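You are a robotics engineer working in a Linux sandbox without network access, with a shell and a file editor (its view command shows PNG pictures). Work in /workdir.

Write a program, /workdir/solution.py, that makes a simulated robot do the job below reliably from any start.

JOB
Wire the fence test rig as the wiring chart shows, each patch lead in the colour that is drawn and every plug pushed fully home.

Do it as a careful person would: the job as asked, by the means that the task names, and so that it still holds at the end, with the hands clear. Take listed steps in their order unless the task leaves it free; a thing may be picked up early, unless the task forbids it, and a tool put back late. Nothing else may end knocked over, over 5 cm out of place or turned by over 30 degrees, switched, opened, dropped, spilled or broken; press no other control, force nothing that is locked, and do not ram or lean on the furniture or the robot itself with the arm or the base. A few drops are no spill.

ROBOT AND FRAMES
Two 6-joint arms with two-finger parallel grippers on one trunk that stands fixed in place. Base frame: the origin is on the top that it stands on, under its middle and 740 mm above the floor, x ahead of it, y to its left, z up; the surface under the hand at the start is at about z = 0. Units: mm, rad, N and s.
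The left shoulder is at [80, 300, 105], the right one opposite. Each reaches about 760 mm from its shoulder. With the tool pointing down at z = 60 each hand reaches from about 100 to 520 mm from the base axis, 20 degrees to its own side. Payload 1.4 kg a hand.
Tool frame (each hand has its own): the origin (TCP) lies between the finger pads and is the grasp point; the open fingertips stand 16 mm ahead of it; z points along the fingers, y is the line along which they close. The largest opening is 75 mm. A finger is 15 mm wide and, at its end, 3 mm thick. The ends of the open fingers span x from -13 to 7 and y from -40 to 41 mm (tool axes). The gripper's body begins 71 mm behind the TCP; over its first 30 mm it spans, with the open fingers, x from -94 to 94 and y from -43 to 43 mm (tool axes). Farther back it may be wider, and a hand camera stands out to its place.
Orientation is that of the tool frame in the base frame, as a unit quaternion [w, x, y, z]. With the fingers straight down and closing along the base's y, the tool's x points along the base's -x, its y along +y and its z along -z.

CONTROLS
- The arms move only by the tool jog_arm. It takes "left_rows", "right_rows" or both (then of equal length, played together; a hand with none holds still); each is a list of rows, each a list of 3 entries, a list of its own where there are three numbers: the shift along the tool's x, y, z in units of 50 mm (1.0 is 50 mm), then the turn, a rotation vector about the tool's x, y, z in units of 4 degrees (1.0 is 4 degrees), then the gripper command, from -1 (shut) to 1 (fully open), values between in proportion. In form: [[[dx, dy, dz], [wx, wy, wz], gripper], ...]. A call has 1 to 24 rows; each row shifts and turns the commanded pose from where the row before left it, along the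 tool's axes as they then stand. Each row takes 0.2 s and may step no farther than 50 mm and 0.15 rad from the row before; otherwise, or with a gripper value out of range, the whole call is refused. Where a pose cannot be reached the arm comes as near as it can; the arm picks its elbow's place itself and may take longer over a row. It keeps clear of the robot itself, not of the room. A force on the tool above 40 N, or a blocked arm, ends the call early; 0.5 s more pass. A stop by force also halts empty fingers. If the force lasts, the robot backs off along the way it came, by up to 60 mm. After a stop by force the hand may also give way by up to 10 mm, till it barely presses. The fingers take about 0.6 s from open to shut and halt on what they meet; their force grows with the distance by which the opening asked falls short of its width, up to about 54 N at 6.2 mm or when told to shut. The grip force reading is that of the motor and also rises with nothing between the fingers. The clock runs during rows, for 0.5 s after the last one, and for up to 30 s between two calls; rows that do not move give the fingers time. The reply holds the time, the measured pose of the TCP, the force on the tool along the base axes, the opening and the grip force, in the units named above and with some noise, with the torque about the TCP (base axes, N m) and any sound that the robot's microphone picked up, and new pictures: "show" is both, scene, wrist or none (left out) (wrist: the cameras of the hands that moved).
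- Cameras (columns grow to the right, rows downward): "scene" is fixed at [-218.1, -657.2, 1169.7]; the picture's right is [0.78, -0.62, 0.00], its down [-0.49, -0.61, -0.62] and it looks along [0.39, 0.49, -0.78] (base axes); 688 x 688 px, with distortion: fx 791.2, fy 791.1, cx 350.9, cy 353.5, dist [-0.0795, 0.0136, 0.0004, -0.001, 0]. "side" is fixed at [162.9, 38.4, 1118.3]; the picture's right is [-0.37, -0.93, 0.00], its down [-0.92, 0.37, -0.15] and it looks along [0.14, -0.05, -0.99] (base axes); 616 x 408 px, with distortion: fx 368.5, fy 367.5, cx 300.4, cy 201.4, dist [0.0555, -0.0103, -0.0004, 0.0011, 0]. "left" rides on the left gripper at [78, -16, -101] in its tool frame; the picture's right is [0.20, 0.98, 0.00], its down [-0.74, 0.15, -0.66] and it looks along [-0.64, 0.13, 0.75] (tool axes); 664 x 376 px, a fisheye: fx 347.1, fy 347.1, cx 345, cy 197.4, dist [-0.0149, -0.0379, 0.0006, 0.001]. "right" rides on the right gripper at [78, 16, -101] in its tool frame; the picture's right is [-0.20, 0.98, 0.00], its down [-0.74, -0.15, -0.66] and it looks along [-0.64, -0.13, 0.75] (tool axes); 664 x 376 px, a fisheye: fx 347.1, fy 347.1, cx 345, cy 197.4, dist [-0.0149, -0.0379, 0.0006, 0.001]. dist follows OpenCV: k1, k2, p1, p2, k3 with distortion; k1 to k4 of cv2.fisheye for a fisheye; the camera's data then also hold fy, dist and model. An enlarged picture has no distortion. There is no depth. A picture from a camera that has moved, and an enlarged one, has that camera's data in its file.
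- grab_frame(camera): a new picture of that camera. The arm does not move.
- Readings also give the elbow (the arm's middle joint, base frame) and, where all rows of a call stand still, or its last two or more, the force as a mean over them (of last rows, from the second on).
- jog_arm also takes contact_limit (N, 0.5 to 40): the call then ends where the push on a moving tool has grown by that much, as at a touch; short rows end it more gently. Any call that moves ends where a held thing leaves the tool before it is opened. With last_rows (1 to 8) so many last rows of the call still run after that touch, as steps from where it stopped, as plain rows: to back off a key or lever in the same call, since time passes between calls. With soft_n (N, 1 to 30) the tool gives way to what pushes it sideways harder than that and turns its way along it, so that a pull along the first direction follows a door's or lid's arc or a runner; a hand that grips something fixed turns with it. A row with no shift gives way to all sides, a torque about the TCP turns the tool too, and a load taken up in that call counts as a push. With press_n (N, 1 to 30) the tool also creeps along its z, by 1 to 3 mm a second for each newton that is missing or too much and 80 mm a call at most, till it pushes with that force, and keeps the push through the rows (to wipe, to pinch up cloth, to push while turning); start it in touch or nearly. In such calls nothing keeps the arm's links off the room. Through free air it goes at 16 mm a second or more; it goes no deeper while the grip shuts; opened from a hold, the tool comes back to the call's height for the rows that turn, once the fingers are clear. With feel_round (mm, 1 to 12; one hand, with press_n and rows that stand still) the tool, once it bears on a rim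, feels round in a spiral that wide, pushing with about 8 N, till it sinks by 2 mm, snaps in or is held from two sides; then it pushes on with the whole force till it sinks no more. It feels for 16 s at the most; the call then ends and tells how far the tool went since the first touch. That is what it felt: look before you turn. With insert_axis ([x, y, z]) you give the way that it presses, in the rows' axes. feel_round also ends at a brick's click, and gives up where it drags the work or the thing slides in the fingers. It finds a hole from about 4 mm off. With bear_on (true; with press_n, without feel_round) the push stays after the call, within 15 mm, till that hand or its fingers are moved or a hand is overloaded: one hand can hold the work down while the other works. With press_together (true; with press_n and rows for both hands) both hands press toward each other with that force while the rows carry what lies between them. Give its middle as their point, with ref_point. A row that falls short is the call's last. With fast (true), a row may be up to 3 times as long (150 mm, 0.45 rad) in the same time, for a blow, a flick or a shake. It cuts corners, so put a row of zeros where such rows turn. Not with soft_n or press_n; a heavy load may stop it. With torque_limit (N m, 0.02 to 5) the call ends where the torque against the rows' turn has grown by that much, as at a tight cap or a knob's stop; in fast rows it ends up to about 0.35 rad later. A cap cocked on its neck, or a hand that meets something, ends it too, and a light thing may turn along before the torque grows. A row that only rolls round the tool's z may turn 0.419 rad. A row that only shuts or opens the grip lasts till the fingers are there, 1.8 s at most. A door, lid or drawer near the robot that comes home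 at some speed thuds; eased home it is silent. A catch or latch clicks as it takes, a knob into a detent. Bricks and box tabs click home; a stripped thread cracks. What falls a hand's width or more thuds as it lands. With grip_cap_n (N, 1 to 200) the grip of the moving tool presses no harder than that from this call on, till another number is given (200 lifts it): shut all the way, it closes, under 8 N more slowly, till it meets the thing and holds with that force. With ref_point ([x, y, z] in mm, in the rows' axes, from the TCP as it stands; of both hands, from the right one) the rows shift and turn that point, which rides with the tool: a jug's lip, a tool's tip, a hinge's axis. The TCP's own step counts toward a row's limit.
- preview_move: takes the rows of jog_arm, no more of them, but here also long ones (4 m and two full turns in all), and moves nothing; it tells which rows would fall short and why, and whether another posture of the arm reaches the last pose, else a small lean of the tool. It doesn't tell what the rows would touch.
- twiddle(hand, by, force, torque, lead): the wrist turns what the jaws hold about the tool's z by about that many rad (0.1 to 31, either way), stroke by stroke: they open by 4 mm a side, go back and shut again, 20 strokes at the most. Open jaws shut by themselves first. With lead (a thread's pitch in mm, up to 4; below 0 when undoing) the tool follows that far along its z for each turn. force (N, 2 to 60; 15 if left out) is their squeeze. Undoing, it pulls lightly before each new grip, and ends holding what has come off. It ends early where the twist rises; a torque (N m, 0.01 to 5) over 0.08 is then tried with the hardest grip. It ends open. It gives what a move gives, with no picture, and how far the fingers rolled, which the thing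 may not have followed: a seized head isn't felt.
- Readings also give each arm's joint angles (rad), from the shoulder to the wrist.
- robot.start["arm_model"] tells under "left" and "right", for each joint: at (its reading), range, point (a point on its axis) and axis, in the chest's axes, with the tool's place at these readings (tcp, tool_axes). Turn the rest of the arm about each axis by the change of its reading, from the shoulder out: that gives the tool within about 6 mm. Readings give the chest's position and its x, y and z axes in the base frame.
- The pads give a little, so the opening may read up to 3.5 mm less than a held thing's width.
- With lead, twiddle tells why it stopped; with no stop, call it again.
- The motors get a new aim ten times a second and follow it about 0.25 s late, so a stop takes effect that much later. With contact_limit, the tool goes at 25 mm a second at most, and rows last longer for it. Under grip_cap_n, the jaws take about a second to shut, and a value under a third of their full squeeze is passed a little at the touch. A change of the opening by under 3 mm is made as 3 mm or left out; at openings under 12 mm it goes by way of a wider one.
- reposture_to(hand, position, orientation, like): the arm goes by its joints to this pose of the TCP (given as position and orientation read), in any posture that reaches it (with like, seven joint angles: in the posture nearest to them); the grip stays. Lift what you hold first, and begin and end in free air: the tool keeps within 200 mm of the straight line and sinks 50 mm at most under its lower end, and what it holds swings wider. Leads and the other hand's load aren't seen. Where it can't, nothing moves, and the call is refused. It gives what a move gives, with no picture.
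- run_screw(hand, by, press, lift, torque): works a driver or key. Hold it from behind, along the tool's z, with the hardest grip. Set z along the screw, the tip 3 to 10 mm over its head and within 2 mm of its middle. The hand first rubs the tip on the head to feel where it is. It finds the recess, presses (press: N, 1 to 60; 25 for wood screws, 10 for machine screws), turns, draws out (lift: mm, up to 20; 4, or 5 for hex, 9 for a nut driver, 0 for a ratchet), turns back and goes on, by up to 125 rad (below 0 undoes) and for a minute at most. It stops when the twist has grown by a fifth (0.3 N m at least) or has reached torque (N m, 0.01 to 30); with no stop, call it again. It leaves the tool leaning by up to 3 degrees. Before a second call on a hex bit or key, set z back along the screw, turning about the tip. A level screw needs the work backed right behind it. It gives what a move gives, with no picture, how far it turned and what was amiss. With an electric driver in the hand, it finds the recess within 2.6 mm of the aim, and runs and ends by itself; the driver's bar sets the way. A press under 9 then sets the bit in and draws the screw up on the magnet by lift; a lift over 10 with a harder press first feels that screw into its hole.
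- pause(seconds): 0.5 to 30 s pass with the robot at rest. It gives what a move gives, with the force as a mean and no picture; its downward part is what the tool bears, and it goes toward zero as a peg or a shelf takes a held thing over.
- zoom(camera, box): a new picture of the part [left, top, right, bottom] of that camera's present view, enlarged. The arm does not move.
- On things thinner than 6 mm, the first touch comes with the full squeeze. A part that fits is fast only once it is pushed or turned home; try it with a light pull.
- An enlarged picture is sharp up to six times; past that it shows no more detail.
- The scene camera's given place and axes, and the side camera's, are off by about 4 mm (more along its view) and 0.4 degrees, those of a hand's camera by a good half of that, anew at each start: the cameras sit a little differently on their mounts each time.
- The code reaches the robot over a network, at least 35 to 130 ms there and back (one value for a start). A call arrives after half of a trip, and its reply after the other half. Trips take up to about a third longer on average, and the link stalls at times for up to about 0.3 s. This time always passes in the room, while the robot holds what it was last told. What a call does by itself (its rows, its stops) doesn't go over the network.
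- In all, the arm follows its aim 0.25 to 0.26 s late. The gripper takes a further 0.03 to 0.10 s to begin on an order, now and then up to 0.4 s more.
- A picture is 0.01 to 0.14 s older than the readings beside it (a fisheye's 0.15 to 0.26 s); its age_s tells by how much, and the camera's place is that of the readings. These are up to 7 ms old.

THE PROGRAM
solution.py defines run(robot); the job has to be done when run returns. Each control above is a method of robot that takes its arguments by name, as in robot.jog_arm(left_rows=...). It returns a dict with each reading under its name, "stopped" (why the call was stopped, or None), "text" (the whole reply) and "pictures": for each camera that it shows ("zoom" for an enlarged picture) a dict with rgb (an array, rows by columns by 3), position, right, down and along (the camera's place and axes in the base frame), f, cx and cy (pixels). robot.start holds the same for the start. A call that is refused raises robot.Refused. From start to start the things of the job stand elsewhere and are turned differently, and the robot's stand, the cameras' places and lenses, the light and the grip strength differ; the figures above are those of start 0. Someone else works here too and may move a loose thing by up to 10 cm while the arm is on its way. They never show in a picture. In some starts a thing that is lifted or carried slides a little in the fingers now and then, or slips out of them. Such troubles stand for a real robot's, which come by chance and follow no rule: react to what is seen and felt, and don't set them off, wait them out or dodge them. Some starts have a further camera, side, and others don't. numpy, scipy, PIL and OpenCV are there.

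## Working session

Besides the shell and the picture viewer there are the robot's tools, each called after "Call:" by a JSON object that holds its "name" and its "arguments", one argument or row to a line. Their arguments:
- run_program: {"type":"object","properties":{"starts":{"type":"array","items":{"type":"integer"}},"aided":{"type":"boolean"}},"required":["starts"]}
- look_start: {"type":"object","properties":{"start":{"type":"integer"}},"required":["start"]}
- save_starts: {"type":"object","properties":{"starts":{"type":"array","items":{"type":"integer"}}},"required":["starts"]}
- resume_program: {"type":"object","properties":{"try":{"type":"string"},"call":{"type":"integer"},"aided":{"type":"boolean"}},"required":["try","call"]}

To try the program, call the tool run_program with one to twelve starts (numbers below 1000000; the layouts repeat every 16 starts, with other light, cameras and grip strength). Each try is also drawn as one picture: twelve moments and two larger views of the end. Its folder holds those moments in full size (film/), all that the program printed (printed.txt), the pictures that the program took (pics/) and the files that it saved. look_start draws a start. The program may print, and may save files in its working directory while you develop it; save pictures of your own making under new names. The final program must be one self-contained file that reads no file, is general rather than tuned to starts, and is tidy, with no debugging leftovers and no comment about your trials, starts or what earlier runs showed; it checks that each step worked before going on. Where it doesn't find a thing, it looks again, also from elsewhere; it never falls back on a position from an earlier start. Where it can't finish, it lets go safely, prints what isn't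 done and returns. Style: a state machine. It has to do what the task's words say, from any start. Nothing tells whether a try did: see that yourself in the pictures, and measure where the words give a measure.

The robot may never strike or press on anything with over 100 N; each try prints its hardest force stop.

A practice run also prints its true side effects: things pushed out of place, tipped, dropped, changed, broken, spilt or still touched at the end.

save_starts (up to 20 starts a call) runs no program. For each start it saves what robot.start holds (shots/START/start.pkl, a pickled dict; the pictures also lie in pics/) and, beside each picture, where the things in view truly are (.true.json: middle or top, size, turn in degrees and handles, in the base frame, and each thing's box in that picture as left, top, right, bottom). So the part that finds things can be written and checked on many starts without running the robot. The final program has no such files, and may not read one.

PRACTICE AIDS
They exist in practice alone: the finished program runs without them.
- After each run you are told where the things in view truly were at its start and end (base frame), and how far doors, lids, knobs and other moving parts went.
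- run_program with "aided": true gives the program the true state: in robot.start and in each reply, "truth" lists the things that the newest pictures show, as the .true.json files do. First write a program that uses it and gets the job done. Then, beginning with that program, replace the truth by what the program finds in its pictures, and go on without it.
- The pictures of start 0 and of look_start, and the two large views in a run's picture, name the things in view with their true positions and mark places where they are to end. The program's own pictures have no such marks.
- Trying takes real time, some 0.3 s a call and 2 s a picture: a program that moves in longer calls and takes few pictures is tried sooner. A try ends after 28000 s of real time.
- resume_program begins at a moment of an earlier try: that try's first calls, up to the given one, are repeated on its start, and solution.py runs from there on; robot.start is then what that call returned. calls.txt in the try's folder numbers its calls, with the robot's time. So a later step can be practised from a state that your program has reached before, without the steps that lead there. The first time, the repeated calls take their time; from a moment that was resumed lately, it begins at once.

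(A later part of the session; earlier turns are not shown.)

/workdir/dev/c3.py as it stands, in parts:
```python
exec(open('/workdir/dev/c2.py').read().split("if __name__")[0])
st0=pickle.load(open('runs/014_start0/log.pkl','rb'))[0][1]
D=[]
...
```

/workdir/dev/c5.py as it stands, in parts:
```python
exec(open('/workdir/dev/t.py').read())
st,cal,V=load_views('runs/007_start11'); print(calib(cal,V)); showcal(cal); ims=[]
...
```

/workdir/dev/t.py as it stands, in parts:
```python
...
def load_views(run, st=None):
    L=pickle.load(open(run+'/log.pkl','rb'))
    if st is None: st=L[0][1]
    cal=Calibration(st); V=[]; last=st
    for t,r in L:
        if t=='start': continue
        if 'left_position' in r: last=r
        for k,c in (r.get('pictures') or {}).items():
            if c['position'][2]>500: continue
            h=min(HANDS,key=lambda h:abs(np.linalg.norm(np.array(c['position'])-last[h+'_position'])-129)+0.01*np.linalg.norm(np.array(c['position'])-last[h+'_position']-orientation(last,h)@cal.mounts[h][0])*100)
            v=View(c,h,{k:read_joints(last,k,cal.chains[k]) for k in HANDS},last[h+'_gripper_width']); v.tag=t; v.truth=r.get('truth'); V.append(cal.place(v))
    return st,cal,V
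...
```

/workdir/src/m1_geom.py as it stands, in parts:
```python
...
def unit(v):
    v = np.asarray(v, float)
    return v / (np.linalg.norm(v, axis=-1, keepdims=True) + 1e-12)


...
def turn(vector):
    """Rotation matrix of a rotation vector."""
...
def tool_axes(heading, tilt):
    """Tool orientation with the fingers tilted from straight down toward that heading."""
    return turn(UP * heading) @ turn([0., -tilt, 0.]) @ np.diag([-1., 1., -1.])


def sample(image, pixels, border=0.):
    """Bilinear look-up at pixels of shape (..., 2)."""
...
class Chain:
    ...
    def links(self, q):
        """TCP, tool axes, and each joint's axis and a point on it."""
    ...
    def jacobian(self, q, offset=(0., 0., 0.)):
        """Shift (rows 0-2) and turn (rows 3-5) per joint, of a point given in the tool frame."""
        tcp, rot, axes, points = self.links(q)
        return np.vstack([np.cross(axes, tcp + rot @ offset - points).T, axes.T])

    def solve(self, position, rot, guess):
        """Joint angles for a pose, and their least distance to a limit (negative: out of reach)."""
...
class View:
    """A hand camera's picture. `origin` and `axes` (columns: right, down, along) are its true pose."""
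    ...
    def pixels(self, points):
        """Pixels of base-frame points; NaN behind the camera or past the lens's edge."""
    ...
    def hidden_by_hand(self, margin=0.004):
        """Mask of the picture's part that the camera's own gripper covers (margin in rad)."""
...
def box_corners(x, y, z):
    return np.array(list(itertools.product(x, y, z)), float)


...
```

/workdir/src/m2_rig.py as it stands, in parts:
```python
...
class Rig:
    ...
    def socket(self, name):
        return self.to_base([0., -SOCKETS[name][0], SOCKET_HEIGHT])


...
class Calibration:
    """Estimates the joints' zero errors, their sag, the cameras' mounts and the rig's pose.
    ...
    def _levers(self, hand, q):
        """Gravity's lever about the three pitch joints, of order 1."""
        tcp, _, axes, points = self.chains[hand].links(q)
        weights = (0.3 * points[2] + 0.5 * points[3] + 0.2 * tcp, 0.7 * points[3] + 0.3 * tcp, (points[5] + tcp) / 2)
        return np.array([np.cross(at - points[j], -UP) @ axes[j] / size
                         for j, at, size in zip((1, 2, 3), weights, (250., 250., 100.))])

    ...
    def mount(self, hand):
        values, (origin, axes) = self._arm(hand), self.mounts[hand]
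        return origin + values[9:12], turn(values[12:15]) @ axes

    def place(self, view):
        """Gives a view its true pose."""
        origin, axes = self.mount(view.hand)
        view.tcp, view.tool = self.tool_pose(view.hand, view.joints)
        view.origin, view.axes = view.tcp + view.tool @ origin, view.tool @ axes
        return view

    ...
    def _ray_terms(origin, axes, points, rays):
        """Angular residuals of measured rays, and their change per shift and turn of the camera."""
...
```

View /workdir/v/a.png

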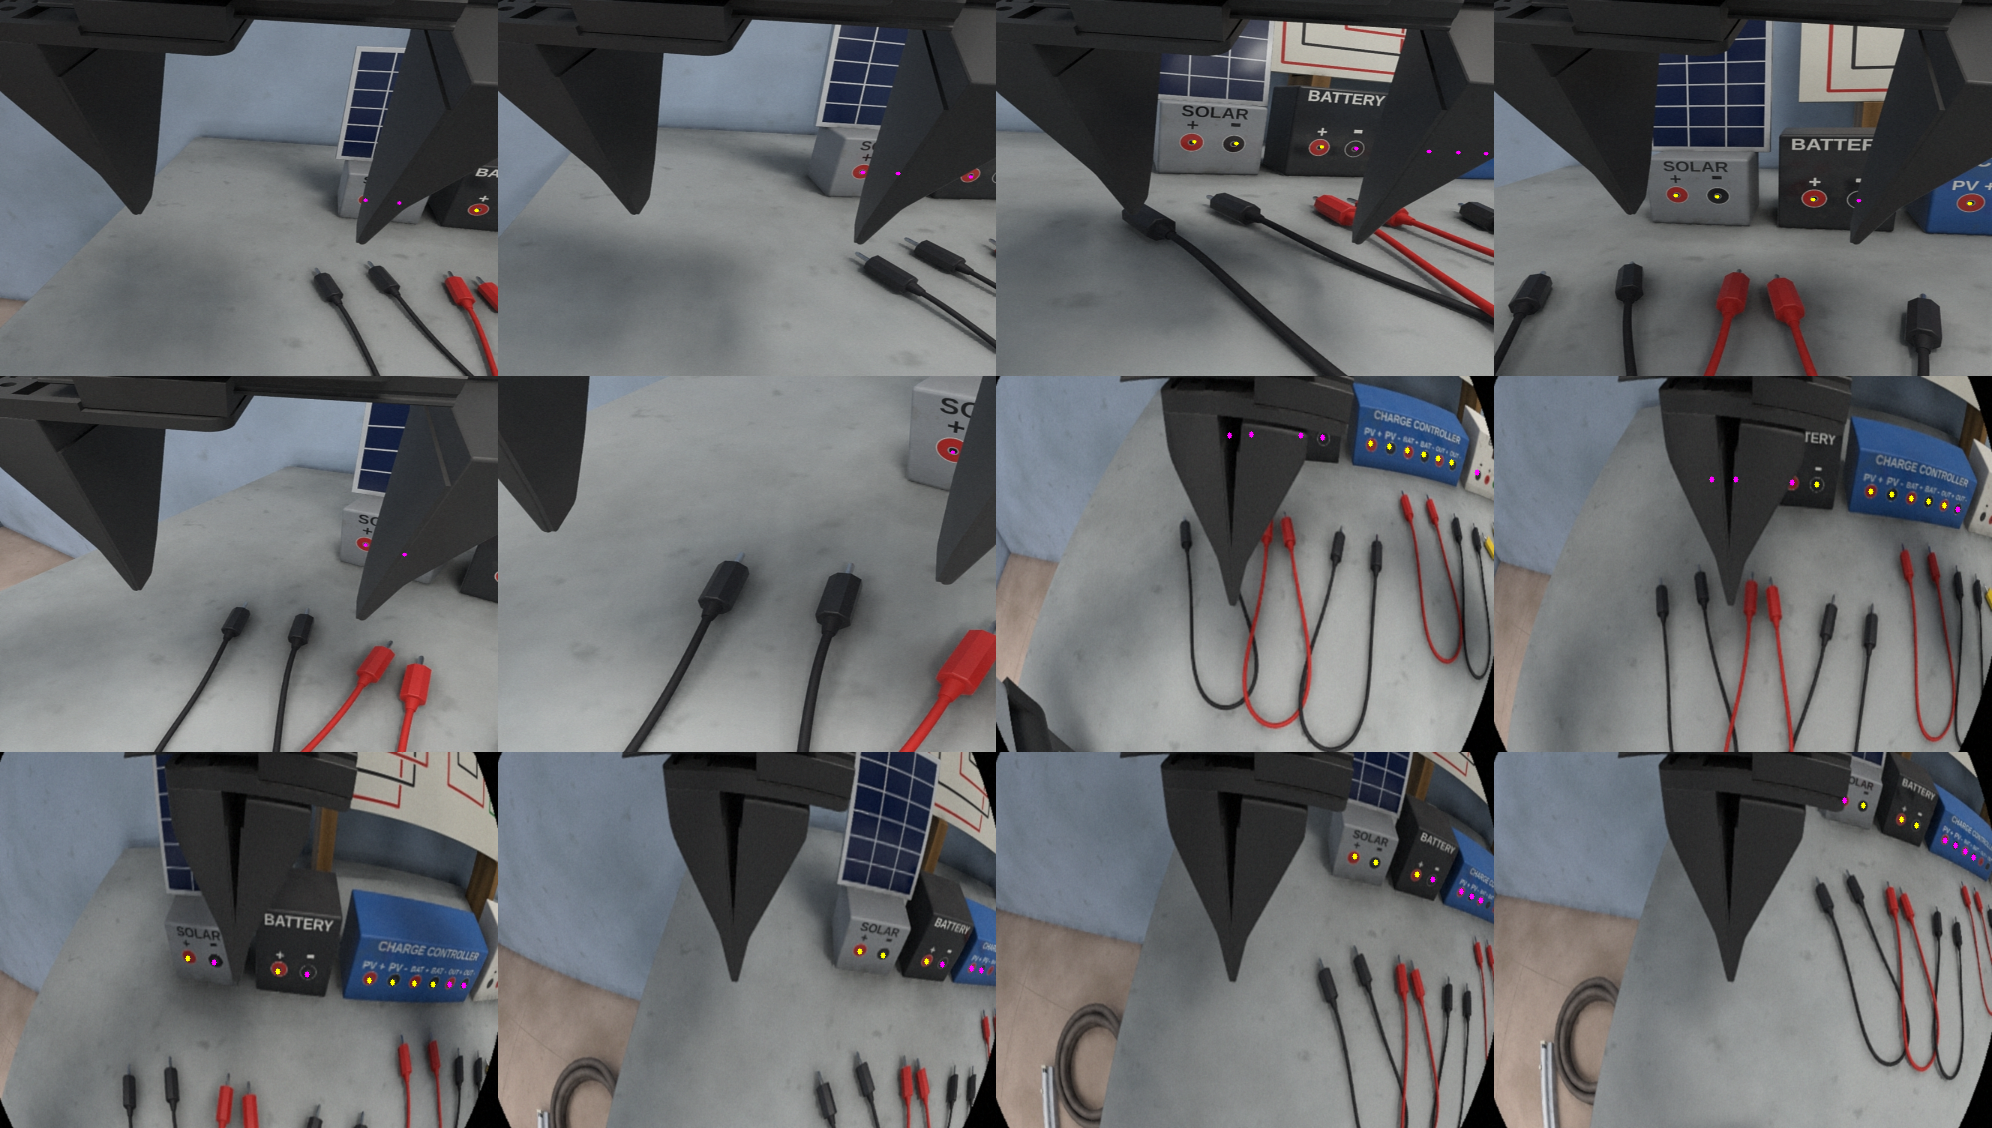

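```bash
cd /workdir && cat > dev/d1.py <<'EOF'
exec(open('/workdir/dev/t.py').read())
st=pickle.load(open('runs/014_start0/log.pkl','rb'))[0][1]
c=st['pictures']['side']; 
for px in ((334,304),(352,335)):
    r=np.array(c['along'])+np.array(c['right'])*(px[0]-c['cx'])/c['f']+np.array(c['down'])*(px[1]-c['cy'])/c['f']; print('pole',c['position']-r*c['position'][2]/r[2])
cal=Calibration(st); cal.values[30:]=[440,310,0]; cal.rig=Rig(440,310,0.); rig=cal.rig; ch=cal.chains['left']
pic=st['pictures']['left']; qr=cal.chains['right'].solve(np.array([200,-430,190.]),tool_axes(-0.7,0.35),cal.chains['right'].home)[0]
rng=np.random.default_rng(0); LM=np.c_[rng.uniform(270,400,12),np.linspace(380,-150,12),np.full(12,6.9)]; NP=33+24
SP=np.r_[([0.04]*6+[0.004]*3+[2.2]*3+[0.003]*3)*2,100,100,0.02,[1e3]*24]
def mk(p,yaw,tilt,roll=0):
    R=turn(UP*np.radians(yaw))@turn([np.radians(roll),0,0])@tool_axes(0,np.radians(tilt))
    q,m=ch.solve(np.array(p,float),R,ch.home)
    if m<0.15: return None
    return cal.place(View(pic,'left',{'left':q,'right':qr},0.))
def info(v,lm):
    hid=v.hidden_by_hand().astype(np.float32); P=[];sig=[];idx=[]
    for n in SOCKETS:
        ray=rig.socket(n)-v.origin; g=np.linalg.norm(ray)/347/max(unit(ray)[0],.01)
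        if g<1.8 and sample(hid,v.pixels(rig.socket(n)+box_corners((0,),(-9,0,9),(-9,0,9))),1.).max()==0: P.append(rig.socket(n)); sig.append(0.15); idx.append(-1)
    ns=len(P)
    for k,p in enumerate(LM if lm else []):
        ray=p-v.origin
        if -unit(ray)[2]>0.45 and sample(hid,v.pixels(p+box_corners((-30,20),(-9,9),(0,))),1.).max()==0: P.append(p); sig.append(347*0.8/np.linalg.norm(ray)); idx.append(k)
    if not P: return np.zeros((NP,NP)),0
    P=np.array(P); r,sl=cal._ray_terms(v.origin,v.axes,P,unit(P-v.origin)@v.axes)
    _,_,ax,pv=ch.links(v.joints); Jq=sl@np.vstack([np.cross(ax,v.origin-pv).T,ax.T]); J=np.zeros((len(r),NP))
    J[:,:15]=np.c_[Jq,Jq[:,1:4]*cal._levers('left',v.joints),sl[:,:3]@v.tool,sl[:,3:]@v.tool]
    for i,k in enumerate(idx):
        s=sl[2*i:2*i+2]
        if k<0: J[2*i:2*i+2,30:33]=-np.c_[s[:,:2],s[:,:3]@np.cross(UP,P[i]-rig.origin)]
        else: J[2*i:2*i+2,33+2*k:35+2*k]=-s[:,:2]
    S=Jq*cal.PLAY; return J.T@np.linalg.solve(S@S.T+np.diag(np.repeat(np.array(sig)/347,2)**2),J),ns
def G(v,p=None):
    J=ch.jacobian(v.joints); g=np.zeros((6,NP)); g[:,:9]=np.c_[J,J[:,1:4]*cal._levers('left',v.joints)]; g[5,32]=-1
    if p: g[0,30]=g[1,31]=-1; g[:3,32]=-np.cross(UP,v.tcp-rig.origin)
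    return g
ins=[G(mk([400,y,43],0,40),1) for y in (310,160,0)]; gr=[G(mk([x,y,16],w,40)) for x,y,w in((250,100,20),(380,420,-20),(400,0,0),(260,300,-30))]
def report(N):
    C=np.linalg.inv(N); sd=lambda gs:np.sqrt(np.mean([np.diag(g@C@g.T) for g in gs],0))*[1,1,1,57.3,57.3,57.3]
    a,b=sd(ins),sd(gr); return (a[:3]**2).sum()*0.5+(a[4:]**2).sum()*9+b[2]**2,a,b[2]
N0=np.diag(SP**-2.); r,sl=cal._ray_terms(*cal.mount('left'),FINGERTIP[None],(unit(FINGERTIP-cal.mount('left')[0])@cal.mount('left')[1])[None]); N0[9:15,9:15]+=sl.T@sl/0.002**2
cands=[(x,y,z,w,t,ro) for x in(170,250,330) for y in(40,170,300,420) for z in(90,160,230) for w in(-60,-30,0,30) for t in(0,20,40) for ro in(-25,0,25)]
Vs=[(c,mk(c[:3],*c[3:])) for c in cands]; Vs=[(c,v) for c,v in Vs if v is not None]; print(len(Vs))
for lm in (0,1):
    I=[(c,)+info(v,lm) for c,v in Vs[::2]]; N=N0.copy()
    for k in range(12):
        c,i,ns=min(I,key=lambda t:report(N+t[1])[0]); N=N+i; print(lm,c,ns,report(N)[1],'%.2f'%report(N)[2])
    N=N0.copy()
    for c in ((190,120,150,0,0),(270,120,160,0,0),(350,120,170,0,12),(350,350,170,0,12),(270,350,160,0,0),(190,350,145,0,0),(280,220,60,-25,40),(290,110,110,0,35),(290,370,110,-20,30)):
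        v=mk(c[:3],*c[3:])
        if v: N=N+info(v,lm)[0]
    print('plain',report(N))
EOF
time python3 dev/d1.py
```

```text
pole [-3.31 -1.89  0.  ]
pole [-103.67  -17.03    0.  ]
689
0 (330, 170, 90, -30, 20, 25) 9 [4.41 4.73 3.22 0.67 1.25 0.36] 4.07
0 (330, 300, 90, -30, 40, -25) 5 [2.11 1.01 1.18 0.26 0.24 0.22] 1.23
0 (330, 40, 90, 0, 0, 0) 7 [1.29 0.74 0.82 0.22 0.22 0.2 ] 0.83
0 (330, 170, 90, 30, 40, -25) 4 [0.89 0.61 0.65 0.18 0.18 0.18] 0.68
0 (250, 40, 90, -30, 40, -25) 8 [0.74 0.54 0.56 0.15 0.15 0.17] 0.61
0 (170, 170, 160, 0, 40, -25) 10 [0.69 0.5  0.53 0.15 0.12 0.16] 0.51
0 (330, 170, 90, 30, 40, 25) 5 [0.63 0.46 0.45 0.15 0.12 0.16] 0.45
0 (170, 420, 90, 0, 40, 25) 4 [0.6  0.42 0.44 0.14 0.1  0.15] 0.44
0 (330, 40, 90, -60, 20, 0) 5 [0.55 0.4  0.41 0.13 0.09 0.15] 0.41
0 (250, 40, 90, 30, 40, -25) 6 [0.5  0.38 0.4  0.13 0.09 0.15] 0.40
0 (330, 300, 90, -60, 40, -25) 3 [0.47 0.37 0.38 0.13 0.08 0.14] 0.38
0 (330, 40, 90, 0, 0, 0) 7 [0.46 0.36 0.36 0.13 0.08 0.14] 0.37
plain (np.float64(2.4259500355505903), array([1.16, 0.66, 0.76, 0.17, 0.17, 0.18]), np.float64(0.8239758068483463))
1 (330, 170, 90, -30, 20, 25) 9 [4.4  4.72 3.22 0.67 1.25 0.36] 4.07
1 (330, 300, 90, -30, 40, -25) 5 [2.11 1.01 1.18 0.26 0.24 0.22] 1.23
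1 (330, 40, 90, 0, 0, 0) 7 [1.27 0.74 0.82 0.22 0.22 0.2 ] 0.82
1 (170, 170, 160, 0, 40, -25) 10 [0.92 0.61 0.68 0.18 0.15 0.18] 0.64
1 (330, 40, 90, -30, 40, -25) 7 [0.81 0.54 0.56 0.17 0.13 0.17] 0.54
1 (330, 40, 90, 30, 40, -25) 5 [0.69 0.48 0.5  0.15 0.12 0.16] 0.49
1 (330, 170, 90, 30, 40, 25) 5 [0.63 0.45 0.44 0.15 0.11 0.16] 0.43
1 (330, 420, 160, -60, 20, 25) 2 [0.56 0.41 0.43 0.14 0.09 0.15] 0.42
1 (330, 40, 90, 0, 0, 0) 7 [0.53 0.4  0.4  0.14 0.09 0.15] 0.40
1 (330, 40, 90, -30, 40, -25) 7 [0.51 0.38 0.38 0.14 0.09 0.15] 0.38
1 (330, 170, 90, 30, 40, -25) 4 [0.46 0.36 0.36 0.13 0.09 0.14] 0.37
1 (250, 300, 90, -60, 40, 25) 4 [0.44 0.35 0.36 0.13 0.08 0.14] 0.36
plain (np.float64(2.2343220136296216), array([1.11, 0.64, 0.75, 0.17, 0.16, 0.18]), np.float64(0.7829714491131606))
real	0m8.470s
user	0m6.078s
sys	0m2.559s
```

```bash
cd /workdir; ls; ls src dev runs; wc -l src/*.py; cat src/m1_geom.py
```

```text
dev
pics
runs
shots
solution.py
src
start0
v
dev:
b1.py
base.py
c1.py
c2.py
c3.py
c4.py
c5.py
d1.py
e1.py
e10.py
e11.py
e12.py
e13.py
e2.py
e3.py
e4.py
e5.py
e6.py
e7.py
e8.py
e9.py
fitj.py
fitj2.py
fr.py
fr2.py
k1.py
model0.py
rect.py
s1.py
s2.py
s3.py
sfm.pkl
sfm.py
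sfm2.pkl
sfm2.py
sheet.py
t.py

runs:
002_start0
003_start0
004_start0
005_start0
006_start0
007_start11
007_start13
007_start3
007_start7
008_start0
009_start0
010_start0
011_start0
012_start0
013_start0
014_start0

src:
m1_geom.py
m2_rig.py
m3_bench.py
  202 src/m1_geom.py
  287 src/m2_rig.py
  181 src/m3_bench.py
  670 total
"""Wires the fence test rig with the two arms, guided by the hand cameras.

The arms calibrate themselves on the rig's sockets. Then, lead by lead: map the bench, trace the
cables to pair the plugs, pick up a plug, measure how it sits in the fingers, find the socket's
hole with a light touch, push until it snaps home and check it. Units: mm, rad, N.
"""
import itertools
import math

import cv2
import numpy as np
from scipy.spatial.transform import Rotation

HANDS = ('left', 'right')
UP = np.array([0., 0., 1.])


# ---------------------------------------------------------------- geometry

def unit(v):
    v = np.asarray(v, float)
    return v / (np.linalg.norm(v, axis=-1, keepdims=True) + 1e-12)


def wrap(angle):
    return (angle + math.pi) % (2 * math.pi) - math.pi


def skew(a):
    return np.array([[0., -a[2], a[1]], [a[2], 0., -a[0]], [-a[1], a[0], 0.]])


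def turn(vector):
    """Rotation matrix of a rotation vector."""
    angle = math.sqrt(vector[0] ** 2 + vector[1] ** 2 + vector[2] ** 2)
    if angle < 1e-12:
        return np.eye(3)
    k = skew(vector) / angle
    return np.eye(3) + math.sin(angle) * k + (1 - math.cos(angle)) * k @ k


def turn_vector(matrix):
    return Rotation.from_matrix(matrix).as_rotvec()


def level(heading):
    """Level unit vector with that heading."""
    return np.array([math.cos(heading), math.sin(heading), 0.])


def tool_axes(heading, tilt):
    """Tool orientation with the fingers tilted from straight down toward that heading."""
    return turn(UP * heading) @ turn([0., -tilt, 0.]) @ np.diag([-1., 1., -1.])


def sample(image, pixels, border=0.):
    """Bilinear look-up at pixels of shape (..., 2)."""
    flat = np.nan_to_num(pixels.reshape(-1, 2), nan=-1e4).astype(np.float32)
    count = len(flat)
    padded = np.zeros((-(-count // 512) * 512, 2), np.float32)
    padded[:count] = np.clip(flat, -1e4, 1e4)
    out = cv2.remap(image, padded.reshape(-1, 512, 2), None, cv2.INTER_LINEAR,
                    borderMode=cv2.BORDER_CONSTANT, borderValue=(border,) * 4)
    return out.reshape((-1,) + image.shape[2:])[:count].reshape(pixels.shape[:-1] + image.shape[2:])


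def blur(image, sigma):
    return cv2.GaussianBlur(image, (0, 0), sigma)


class Chain:
    """Kinematics of one arm, over its six moving joints."""
    MOVING = [0, 1, 3, 4, 5, 6]

    def __init__(self, start, hand):
        model, chest = start['arm_model'][hand], np.array(start['chest position'], float)
        self.home = np.array(model['at'], float)[self.MOVING]
        self.limits = np.array(model['range'], float)[self.MOVING]
        self.points = np.array(model['point'], float)[self.MOVING] + chest
        self.axes = unit(np.array(model['axis'], float)[self.MOVING])
        self.tcp = np.array(model['tcp'], float) + chest
        self.tool = Rotation.from_matrix(np.array(model['tool_axes'], float).T).as_matrix()

    def links(self, q):
        """TCP, tool axes, and each joint's axis and a point on it."""
        rot, shift, axes, points = np.eye(3), np.zeros(3), [], []
        for axis, point, angle in zip(self.axes, self.points, q - self.home):
            axes.append(rot @ axis)
            points.append(rot @ point + shift)
            step = turn(axis * angle)
            shift = shift + rot @ (point - step @ point)
            rot = rot @ step
        return rot @ self.tcp + shift, rot @ self.tool, np.array(axes), np.array(points)

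    def pose(self, q):
        return self.links(q)[:2]

    def jacobian(self, q, offset=(0., 0., 0.)):
        """Shift (rows 0-2) and turn (rows 3-5) per joint, of a point given in the tool frame."""
        tcp, rot, axes, points = self.links(q)
        return np.vstack([np.cross(axes, tcp + rot @ offset - points).T, axes.T])

    def solve(self, position, rot, guess):
        """Joint angles for a pose, and their least distance to a limit (negative: out of reach)."""
        q, weight = np.array(guess, float), np.array([1., 1., 1., 200., 200., 200.])
        for _ in range(30):
            tcp, now, axes, points = self.links(q)
            error = np.r_[position - tcp, turn_vector(rot @ now.T)] * weight
            if np.linalg.norm(error) < 0.02:
                break
            jac = np.vstack([np.cross(axes, tcp - points).T, axes.T]) * weight[:, None]
            step = np.linalg.solve(jac.T @ jac + 25 * np.eye(6), jac.T @ error)
            q += step * min(1., 0.5 / np.abs(step).max())
        if np.linalg.norm(error) > 0.5:
            return q, -1.
        return q, min((q - self.limits[:, 0]).min(), (self.limits[:, 1] - q).min())


class View:
    """A hand camera's picture. `origin` and `axes` (columns: right, down, along) are its true pose."""

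    def __init__(self, picture, hand, postures, opening):
        self.rgb = np.asarray(picture['rgb'], np.float32)
        self.hand, self.postures, self.joints, self.opening = hand, postures, postures[hand], opening
        self.focal = np.array([picture['f'], picture.get('fy', picture['f'])], float)
        self.centre = np.array([picture['cx'], picture['cy']], float) - 0.5
        self.fisheye = np.array(picture['dist'], float) if picture.get('model') == 'fisheye' else None
        self.origin = self.axes = self.tcp = self.tool = None

    def _bend(self, angle):
        k, t = self.fisheye, angle * angle
        return angle * (1 + t * (k[0] + t * (k[1] + t * (k[2] + t * k[3]))))

    def pixels(self, points):
        """Pixels of base-frame points; NaN behind the camera or past the lens's edge."""
        local = (np.asarray(points, float) - self.origin) @ self.axes
        radius = np.hypot(local[..., 0], local[..., 1]) + 1e-9
        angle = np.arctan2(radius, local[..., 2])
        reach = np.tan(np.minimum(angle, 1.4)) if self.fisheye is None else self._bend(angle)
        reach = np.where(angle < 1.02, reach, np.nan)
        return local[..., :2] * (reach / radius)[..., None] * self.focal + self.centre

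    def local_rays(self, pixels):
        """Unit rays in the camera's own axes."""
        plane = (np.asarray(pixels, float) - self.centre) / self.focal
        radius = np.linalg.norm(plane, axis=-1) + 1e-9
        angle = np.arctan(radius)
        if self.fisheye is not None:
            for _ in range(8):
                angle = angle + radius - self._bend(angle)
        return np.concatenate([plane * (np.sin(angle) / radius)[..., None], np.cos(angle)[..., None]], -1)

    def at_height(self, pixels, height):
        """Where the pixels' rays meet a level plane."""
        rays = self.local_rays(pixels) @ self.axes.T
        return self.origin + rays * ((height - self.origin[2]) / np.minimum(rays[..., 2], -0.02))[..., None]

    def shows(self, points, margin=0.):
        pixels, size = np.nan_to_num(self.pixels(points), nan=-1e4), np.array(self.rgb.shape[1::-1])
        return ((pixels >= margin) & (pixels <= size - 1 - margin)).all(-1)

    def hidden_by_hand(self, margin=0.004):
        """Mask of the picture's part that the camera's own gripper covers (margin in rad)."""
        mask = np.zeros(self.rgb.shape[:2], np.uint8)
        half = self.opening / 2
        parts = [np.vstack([box_corners((x0, x1), (side * half, side * (half + thick)), (z,))
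                            for z, x0, x1, thick in FINGER[k:k + 2]]) for side in (-1, 1) for k in range(3)]
        parts.append(box_corners((-94., 22.), (-max(half + 22, 34), max(half + 22, 34)), (-101., -69.)))
        for part in parts:
            local = (self.tcp + part @ self.tool.T - self.origin) @ self.axes
            flat = local[:, :2] / np.maximum(local[:, 2:], 5.)
            hull = cv2.convexHull(flat.astype(np.float32))[:, 0]
            steps = np.linspace(0, 1, 24, endpoint=False)[None, :, None]
            line = (hull[:, None] * (1 - steps) + np.roll(hull, -1, 0)[:, None] * steps).reshape(-1, 2)
            if self.fisheye is not None:
                radius = np.linalg.norm(line, axis=1, keepdims=True) + 1e-9
                line = line / radius * self._bend(np.minimum(np.arctan(radius), 1.3))
            cv2.fillPoly(mask, [np.round(line * self.focal + self.centre).astype(np.int32)], 1)
        grow = 2 * round(margin * self.focal[0]) + 1
        return cv2.dilate(mask, cv2.getStructuringElement(cv2.MORPH_ELLIPSE, (grow, grow))) > 0


# ---------------------------------------------------------------- the hand's shape (tool frame)

FINGERTIP = np.array([6.5, 0., 15.])  # the lowest point of the shut fingers, as their camera sees it
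FINGER = np.array([  # sections of one finger: z, x from, x to, thickness
    [15., -13., 7., 2.5], [0., -22., 9., 4.], [-56., -64., 19., 21.], [-71., -94., 21., 21.]])


def box_corners(x, y, z):
    return np.array(list(itertools.product(x, y, z)), float)


def hand_parts(opening):
    """Corner points of the convex parts: two fingers, the gripper's body, its motor and the camera."""
    half = opening / 2
    fingers = [np.vstack([box_corners((x0, x1), (side * half, side * (half + thick)), (z,))
                          for z, x0, x1, thick in FINGER]) for side in (-1, 1)]
    wide = max(46., half + 26.)
    return fingers + [box_corners((-94., 22.), (-wide, wide), (-101., -71.)),
                      box_corners((-75., -5.), (-35., 35.), (-200., -101.)),
                      box_corners((72., 106.), (-34., 34.), (-128., -94.))]
```

```bash
cd /workdir; cat src/m2_rig.py
```

```text
# ---------------------------------------------------------------- the rig

SOCKET_HEIGHT, DISC_RADIUS = 35., 8.9
SOCKETS = {  # name: (distance along the row from its left end, colour of the disc)
    'SOLAR +': (0., 'red'), 'SOLAR -': (34., 'black'),
    'BATTERY +': (110., 'red'), 'BATTERY -': (144., 'black'),
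    'PV +': (222., 'red'), 'PV -': (256., 'black'), 'BAT +': (290., 'red'), 'BAT -': (324., 'black'),
    'OUT +': (358., 'red'), 'OUT -': (392., 'black'),
    'ENERGISER -': (471., 'black'), 'ENERGISER +': (505., 'red'),
    'ENERGISER EARTH': (539., 'green'), 'ENERGISER FENCE': (573., 'yellow'),
    'METER FENCE': (650., 'yellow'), 'METER EARTH': (684., 'green')}
CHART = [  # the wiring chart: left socket, right socket, colour of the lead
    ('SOLAR +', 'PV +', 'red'), ('SOLAR -', 'PV -', 'black'),
    ('BATTERY +', 'BAT +', 'red'), ('BATTERY -', 'BAT -', 'black'),
    ('OUT +', 'ENERGISER +', 'red'), ('OUT -', 'ENERGISER -', 'black'),
    ('ENERGISER EARTH', 'METER EARTH', 'green'), ('ENERGISER FENCE', 'METER FENCE', 'yellow')]
BOXES = np.array([  # rig frame (x into the fronts, y to the left, z up): low corner, high corner
    [[0, -59, 0], [75, 25, 74]], [[0, -171, 0], [75, -83, 98]], [[0, -419, 0], [75, -195, 84]],
    [[0, -601, 0], [75, -443, 110]], [[0, -709, 0], [75, -625, 94]],
    [[40, -72, 60], [75, 38, 215]],  # the solar panel
    [[95, -720, 0], [200, 40, 500]]], float)  # the chart's board


class Rig:
    """Pose of the row of boxes: the origin lies on the bench under its leftmost socket."""

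    def __init__(self, x, y, heading):
        self.origin, self.heading = np.array([x, y, 0.]), heading
        self.axes = turn(UP * heading)

    def to_base(self, points):
        return np.asarray(points, float) @ self.axes.T + self.origin

    def to_rig(self, points):
        return (np.asarray(points, float) - self.origin) @ self.axes

    def socket(self, name):
        return self.to_base([0., -SOCKETS[name][0], SOCKET_HEIGHT])


def colour_maps(rgb):
    """How red, green and yellow each pixel is: above 1 for the full colour, about 0 for grey."""
    r, g, b = np.moveaxis(rgb, -1, 0)
    total = r + g + b + 30.
    return {'red': (r - np.maximum(g, b) - 2 * np.maximum(g - b, 0)) / total / 0.2,
            'green': (g - np.maximum(r, b)) / total / 0.09,
            'yellow': (np.minimum(r, g) - b) / total / 0.2}


def find_controller(view):
    """The controller's three red discs, known by their blue surround and spacing: [(name, pixel)]."""
    red, discs = colour_maps(view.rgb)['red'], []
    blue = (view.rgb[..., 2] - view.rgb[..., 0]) / (view.rgb.sum(-1) + 30.) > 0.12
    count, _, stats, middles = cv2.connectedComponentsWithStats((red > 0.35).astype(np.uint8))
    around = np.array([[math.cos(a), math.sin(a)] for a in np.linspace(0, 2 * math.pi, 16, endpoint=False)])
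    for (_, _, width, height, area), middle in zip(stats[1:], middles[1:]):
        if (area > max(15, 0.45 * width * height) and max(width, height) < 2.5 * min(width, height)
                and sample(blue.astype(np.float32), middle + around * [width, height] * 0.8).mean() > 0.7):
            discs.append((view.at_height(middle, SOCKET_HEIGHT), middle))
    discs.sort(key=lambda disc: -disc[0][1])
    for a, b, c in itertools.combinations(discs, 3):
        if 100 < np.linalg.norm(a[0] - c[0]) < 180 and np.linalg.norm((a[0] + c[0]) / 2 - b[0]) < 5:
            return list(zip(('PV +', 'BAT +', 'OUT +'), (a[1], b[1], c[1])))
    return []


def face_pixels(view, rig, flat):
    """Pixels of points (y, z of the rig) on the boxes' fronts."""
    return view.pixels(rig.to_base(np.concatenate([np.zeros(flat.shape[:-1] + (1,)), flat], -1)))


def locate_disc(view, rig, name, reach):
    """Pixel of an empty socket's middle, within reach of where it is expected, by its symmetry; or None."""
    middle, step = np.array([-SOCKETS[name][0], SOCKET_HEIGHT]), 0.25
    line = np.arange(-reach - 14, reach + 14.01, step)
    patch = blur(sample(view.rgb, face_pixels(view, rig, middle + np.stack(np.meshgrid(line, line), -1))), 1.5)
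    angles = np.linspace(0, 2 * math.pi, 24, endpoint=False)
    polar = np.arange(0.8, 11.7, 0.7)[:, None, None] * np.stack([np.cos(angles), np.sin(angles)], 1)

    def rings(shifts):
        return sample(patch, (shifts[..., None, None, :] + polar - line[0]) / step)

    def roundness(values):
        values = values - values.mean((-3, -2), keepdims=True)
        return (values.mean(-2) ** 2).mean((-2, -1)) / ((values ** 2).mean((-3, -2, -1)) + 2.)

    grid = np.arange(-reach, reach + 0.01, 1.)
    shifts = np.stack(np.meshgrid(grid, grid), -1).reshape(-1, 2)
    shift = shifts[roundness(rings(shifts)).argmax()]
    for _ in range(4):
        values = rings(shift + np.array([[0, 0], [step, 0], [-step, 0], [0, step], [0, -step]]))
        odd = values - np.roll(values, 12, 2)
        odd = (odd - odd.mean(1, keepdims=True)).reshape(5, -1)
        slope = np.stack([odd[1] - odd[2], odd[3] - odd[4]], 1) / (2 * step)
        shift = shift - np.clip(np.linalg.solve(slope.T @ slope + np.eye(2), slope.T @ odd[0]), -0.7, 0.7)
    values = rings(shift)
    tints = {colour: tint.mean() for colour, tint in colour_maps(values[5:9]).items()}
    seen = max(tints, key=tints.get) if max(tints.values()) > 0.3 else 'black'
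    if roundness(values) < 0.72 or seen != SOCKETS[name][1]:
        return None
    return face_pixels(view, rig, middle + shift)


def measure_sockets(view, rig, reach):
    """The empty sockets that show whole and large enough: [(name, pixel)]."""
    found, hidden = [], view.hidden_by_hand().astype(np.float32)
    for name in SOCKETS:
        ray = rig.socket(name) - view.origin
        grain = np.linalg.norm(ray) / view.focal[0] / max(unit(ray) @ rig.axes[:, 0], 0.01)
        outline = view.pixels(rig.socket(name) + box_corners((0,), (-9, 0, 9), (-9, 0, 9)) @ rig.axes.T)
        if grain < 2.2 and sample(hidden, outline, 1.).max() == 0:
            found.append((name, locate_disc(view, rig, name, reach)))
    return [(name, pixel) for name, pixel in found if pixel is not None]


def rim_points(view, rig, name, shift, reach, hidden):
    """Edge points between a socket's disc and its white outline, on spokes from the presumed middle.

    Returns each spoke's direction (y, z of the rig) and how far outside the nominal radius the edge lies.
    """
    angles = np.linspace(0, 2 * math.pi, 60, endpoint=False)
    spokes = np.stack([np.cos(angles), np.sin(angles)], 1)
    middle = np.array([-SOCKETS[name][0], SOCKET_HEIGHT]) + shift
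    grain = np.linalg.norm(rig.socket(name) - view.origin) / view.focal[0]
    step = max(0.06, grain / 3)
    radii = np.arange(-reach - 3 * step, reach + 3.01 * step, step)
    flat = middle + spokes[:, None] * (DISC_RADIUS + radii)[None, :, None]
    pixels = view.pixels(rig.to_base(np.concatenate([np.zeros(flat.shape[:2] + (1,)), flat], -1)))
    white = sample(view.rgb.min(-1), pixels)
    free = sample(hidden.astype(np.float32), pixels, 1.).max(1) == 0
    slope = cv2.GaussianBlur(np.gradient(white, axis=1), (5, 1), 1.)
    best = slope[:, 2:-2].argmax(1) + 2
    rows = np.arange(len(best))
    before, peak, after = slope[rows, best - 1], slope[rows, best], slope[rows, best + 1]
    offset = radii[best] + step * 0.5 * (before - after) / np.minimum(before - 2 * peak + after, -1e-6)
    good = free & (peak >= before) & (peak >= after) & (peak * max(grain, 0.2) / step > 4.)
    return spokes[good], offset[good]


def fit_rim(spokes, offsets, tolerance, free_radius):
    """Robust shift of a circle (and change of its radius) from edge offsets; also the inlier mask."""
    design = np.c_[spokes, np.ones(len(spokes))]
    damping = np.diag([1e-3, 1e-3, 1e-3 if free_radius else 30.])
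    picks = np.random.default_rng(0).integers(len(spokes), size=(80, 3))
    trials = np.linalg.solve(design[picks].transpose(0, 2, 1) @ design[picks] + damping,
                             design[picks].transpose(0, 2, 1) @ offsets[picks][..., None])[..., 0]
    solution = trials[(np.abs(trials @ design.T - offsets) < tolerance).sum(1).argmax()]
    for _ in range(3):
        inliers = np.abs(design @ solution - offsets) < tolerance
        solution = np.linalg.solve(design[inliers].T @ design[inliers] + damping, design[inliers].T @ offsets[inliers])
    return solution, inliers


class Calibration:
    """Estimates the joints' zero errors, their sag, the cameras' mounts and the rig's pose.

    Per arm: 6 zero errors, 3 sags, the camera's shift and turn in the tool frame; then the rig's x, y, heading.
    """
    SPREAD = np.array(([0.025] * 6 + [0.004] * 3 + [2.2] * 3 + [0.003] * 3) * 2 + [100., 100., 0.3])
    PLAY = np.array([0.0022, 0.0014, 0.001, 0.0024, 0.0018, 0.0024])  # of each joint, from view to view

    def __init__(self, start):
        self.chains = {hand: Chain(start, hand) for hand in HANDS}
        self.mounts = {}
        for hand in HANDS:
            picture, rot = start['pictures'][hand], orientation(start, hand)
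            axes = np.array([picture['right'], picture['down'], picture['along']], float).T
            self.mounts[hand] = (rot.T @ (np.array(picture['position']) - start[hand + '_position']),
                                 Rotation.from_matrix(rot.T @ axes).as_matrix())
        self.values, self.prior = np.zeros(33), np.zeros(33)
        self.sightings, self.fingertips, self.rig = {}, {}, None

    def _arm(self, hand):
        return self.values[15 * HANDS.index(hand):][:15]

    def _levers(self, hand, q):
        """Gravity's lever about the three pitch joints, of order 1."""
        tcp, _, axes, points = self.chains[hand].links(q)
        weights = (0.3 * points[2] + 0.5 * points[3] + 0.2 * tcp, 0.7 * points[3] + 0.3 * tcp, (points[5] + tcp) / 2)
        return np.array([np.cross(at - points[j], -UP) @ axes[j] / size
                         for j, at, size in zip((1, 2, 3), weights, (250., 250., 100.))])

    def error(self, hand, q):
        """True minus read joint angles."""
        values = self._arm(hand)
        return values[:6] + np.r_[0., values[6:9] * self._levers(hand, q), 0., 0.]

    def tool_pose(self, hand, q):
        return self.chains[hand].pose(q + self.error(hand, q))

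    def joints_for(self, hand, position, rot, guess):
        """Readings at which the tool truly has that pose, and their margin to the joints' limits."""
        true, margin = self.chains[hand].solve(position, rot, guess)
        return true - self.error(hand, true), margin - 0.05 if margin >= 0 else margin

    def mount(self, hand):
        values, (origin, axes) = self._arm(hand), self.mounts[hand]
        return origin + values[9:12], turn(values[12:15]) @ axes

    def place(self, view):
        """Gives a view its true pose."""
        origin, axes = self.mount(view.hand)
        view.tcp, view.tool = self.tool_pose(view.hand, view.joints)
        view.origin, view.axes = view.tcp + view.tool @ origin, view.tool @ axes
        return view

    def note(self, view, sockets):
        if sockets:
            self.sightings[view] = ([name for name, _ in sockets], view.local_rays([pixel for _, pixel in sockets]))

    def guess_rig(self):
        """First pose of the rig, from the sightings' rays at the sockets' height."""
        along, places = [], []
        for view, (names, rays) in self.sightings.items():
            rays = rays @ view.axes.T
            places += list(view.origin + rays * ((SOCKET_HEIGHT - view.origin[2]) / rays[:, 2:]))
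            along += [SOCKETS[name][0] for name in names]
        step, origin = np.polyfit(along, np.array(places)[:, :2], 1)
        self.values[30:] = self.prior[30:] = [origin[0], origin[1], math.atan2(step[0], -step[1])]
        self.rig = Rig(*self.values[30:])

    @staticmethod
    def _ray_terms(origin, axes, points, rays):
        """Angular residuals of measured rays, and their change per shift and turn of the camera."""
        offsets = points - origin
        distance, rays = np.linalg.norm(offsets, axis=1), rays @ axes.T
        first = unit(np.cross(rays, axes[:, 1]))
        across = np.stack([first, np.cross(rays, first)], 1)
        residual = np.einsum('nij,nj->ni', across, unit(offsets)).ravel()
        slope = np.concatenate([-across / distance[:, None, None], np.cross(across, rays[:, None])], 2)
        return residual, slope.reshape(-1, 6)

    def _view_terms(self, view):
        names, rays = self.sightings[view]
        self.place(view)
        points = np.array([self.rig.socket(name) for name in names])
        residual, slope = self._ray_terms(view.origin, view.axes, points, rays)
        _, _, axes, pivots = self.chains[view.hand].links(view.joints + self.error(view.hand, view.joints))
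        joints = slope @ np.vstack([np.cross(axes, view.origin - pivots).T, axes.T])
        jac, first = np.zeros((len(residual), 33)), 15 * HANDS.index(view.hand)
        jac[:, first:first + 15] = np.c_[joints, joints[:, 1:4] * self._levers(view.hand, view.joints),
                                         slope[:, :3] @ view.tool, slope[:, 3:] @ view.tool]
        swing = np.repeat(np.cross(UP, points - self.rig.origin), 2, 0)
        jac[:, 30:] = -np.c_[slope[:, :2], (slope[:, :3] * swing).sum(1)]
        return residual, jac, joints * self.PLAY

    def solve(self, noise=0.15):
        """Robust least squares over all sightings (noise in pixels). Returns their median misfit in pixels."""
        for _ in range(6):
            normal = np.diag(self.SPREAD ** -2.)
            gradient, misfits = normal @ (self.values - self.prior), []
            for view in self.sightings:
                residual, jac, scatter = self._view_terms(view)
                variance, shared = np.full(len(residual), (noise / view.focal[0]) ** 2 + 1e-4 ** 2), scatter @ scatter.T
                loose = shared * 400 + np.diag(variance)
                own = (variance * np.linalg.solve(loose, residual)).reshape(-1, 2)
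                variance = variance + np.repeat((own ** 2).sum(1), 2) / 2
                weight = np.linalg.inv(shared + np.diag(variance))
                weight /= max(1., residual @ weight @ residual / (3. * len(residual)))
                normal, gradient = normal + jac.T @ weight @ jac, gradient + jac.T @ weight @ residual
                misfits += list(np.linalg.norm(residual.reshape(-1, 2), axis=1) * 347.)
            for hand, ray in self.fingertips.items():
                residual, slope = self._ray_terms(*self.mount(hand), FINGERTIP[None], ray[None])
                jac = np.zeros((2, 33))
                jac[:, 15 * HANDS.index(hand) + 9:][:, :6] = slope / 0.002
                normal, gradient = normal + jac.T @ jac, gradient + jac.T @ residual / 0.002
            self.values -= np.linalg.solve(normal, gradient)
            self.rig = Rig(*self.values[30:])
        self.covariance = np.linalg.inv(normal)
        for view in self.sightings:
            self.place(view)
        return float(np.median(misfits))


def orientation(reply, hand):
    w, x, y, z = reply[hand + '_orientation']
    return Rotation.from_quat([x, y, z, w]).as_matrix()


def read_joints(reply, hand, chain):
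    """The joint readings, refined by the finer reading of the TCP's position."""
    q = np.array(reply[hand + '_joint angles'], float)[Chain.MOVING]
    jac = chain.jacobian(q)[:3]
    gap = np.array(reply[hand + '_position']) - chain.pose(q)[0]
    return q + jac.T @ np.linalg.solve(jac @ jac.T + 1e4 * np.eye(3), gap)
```

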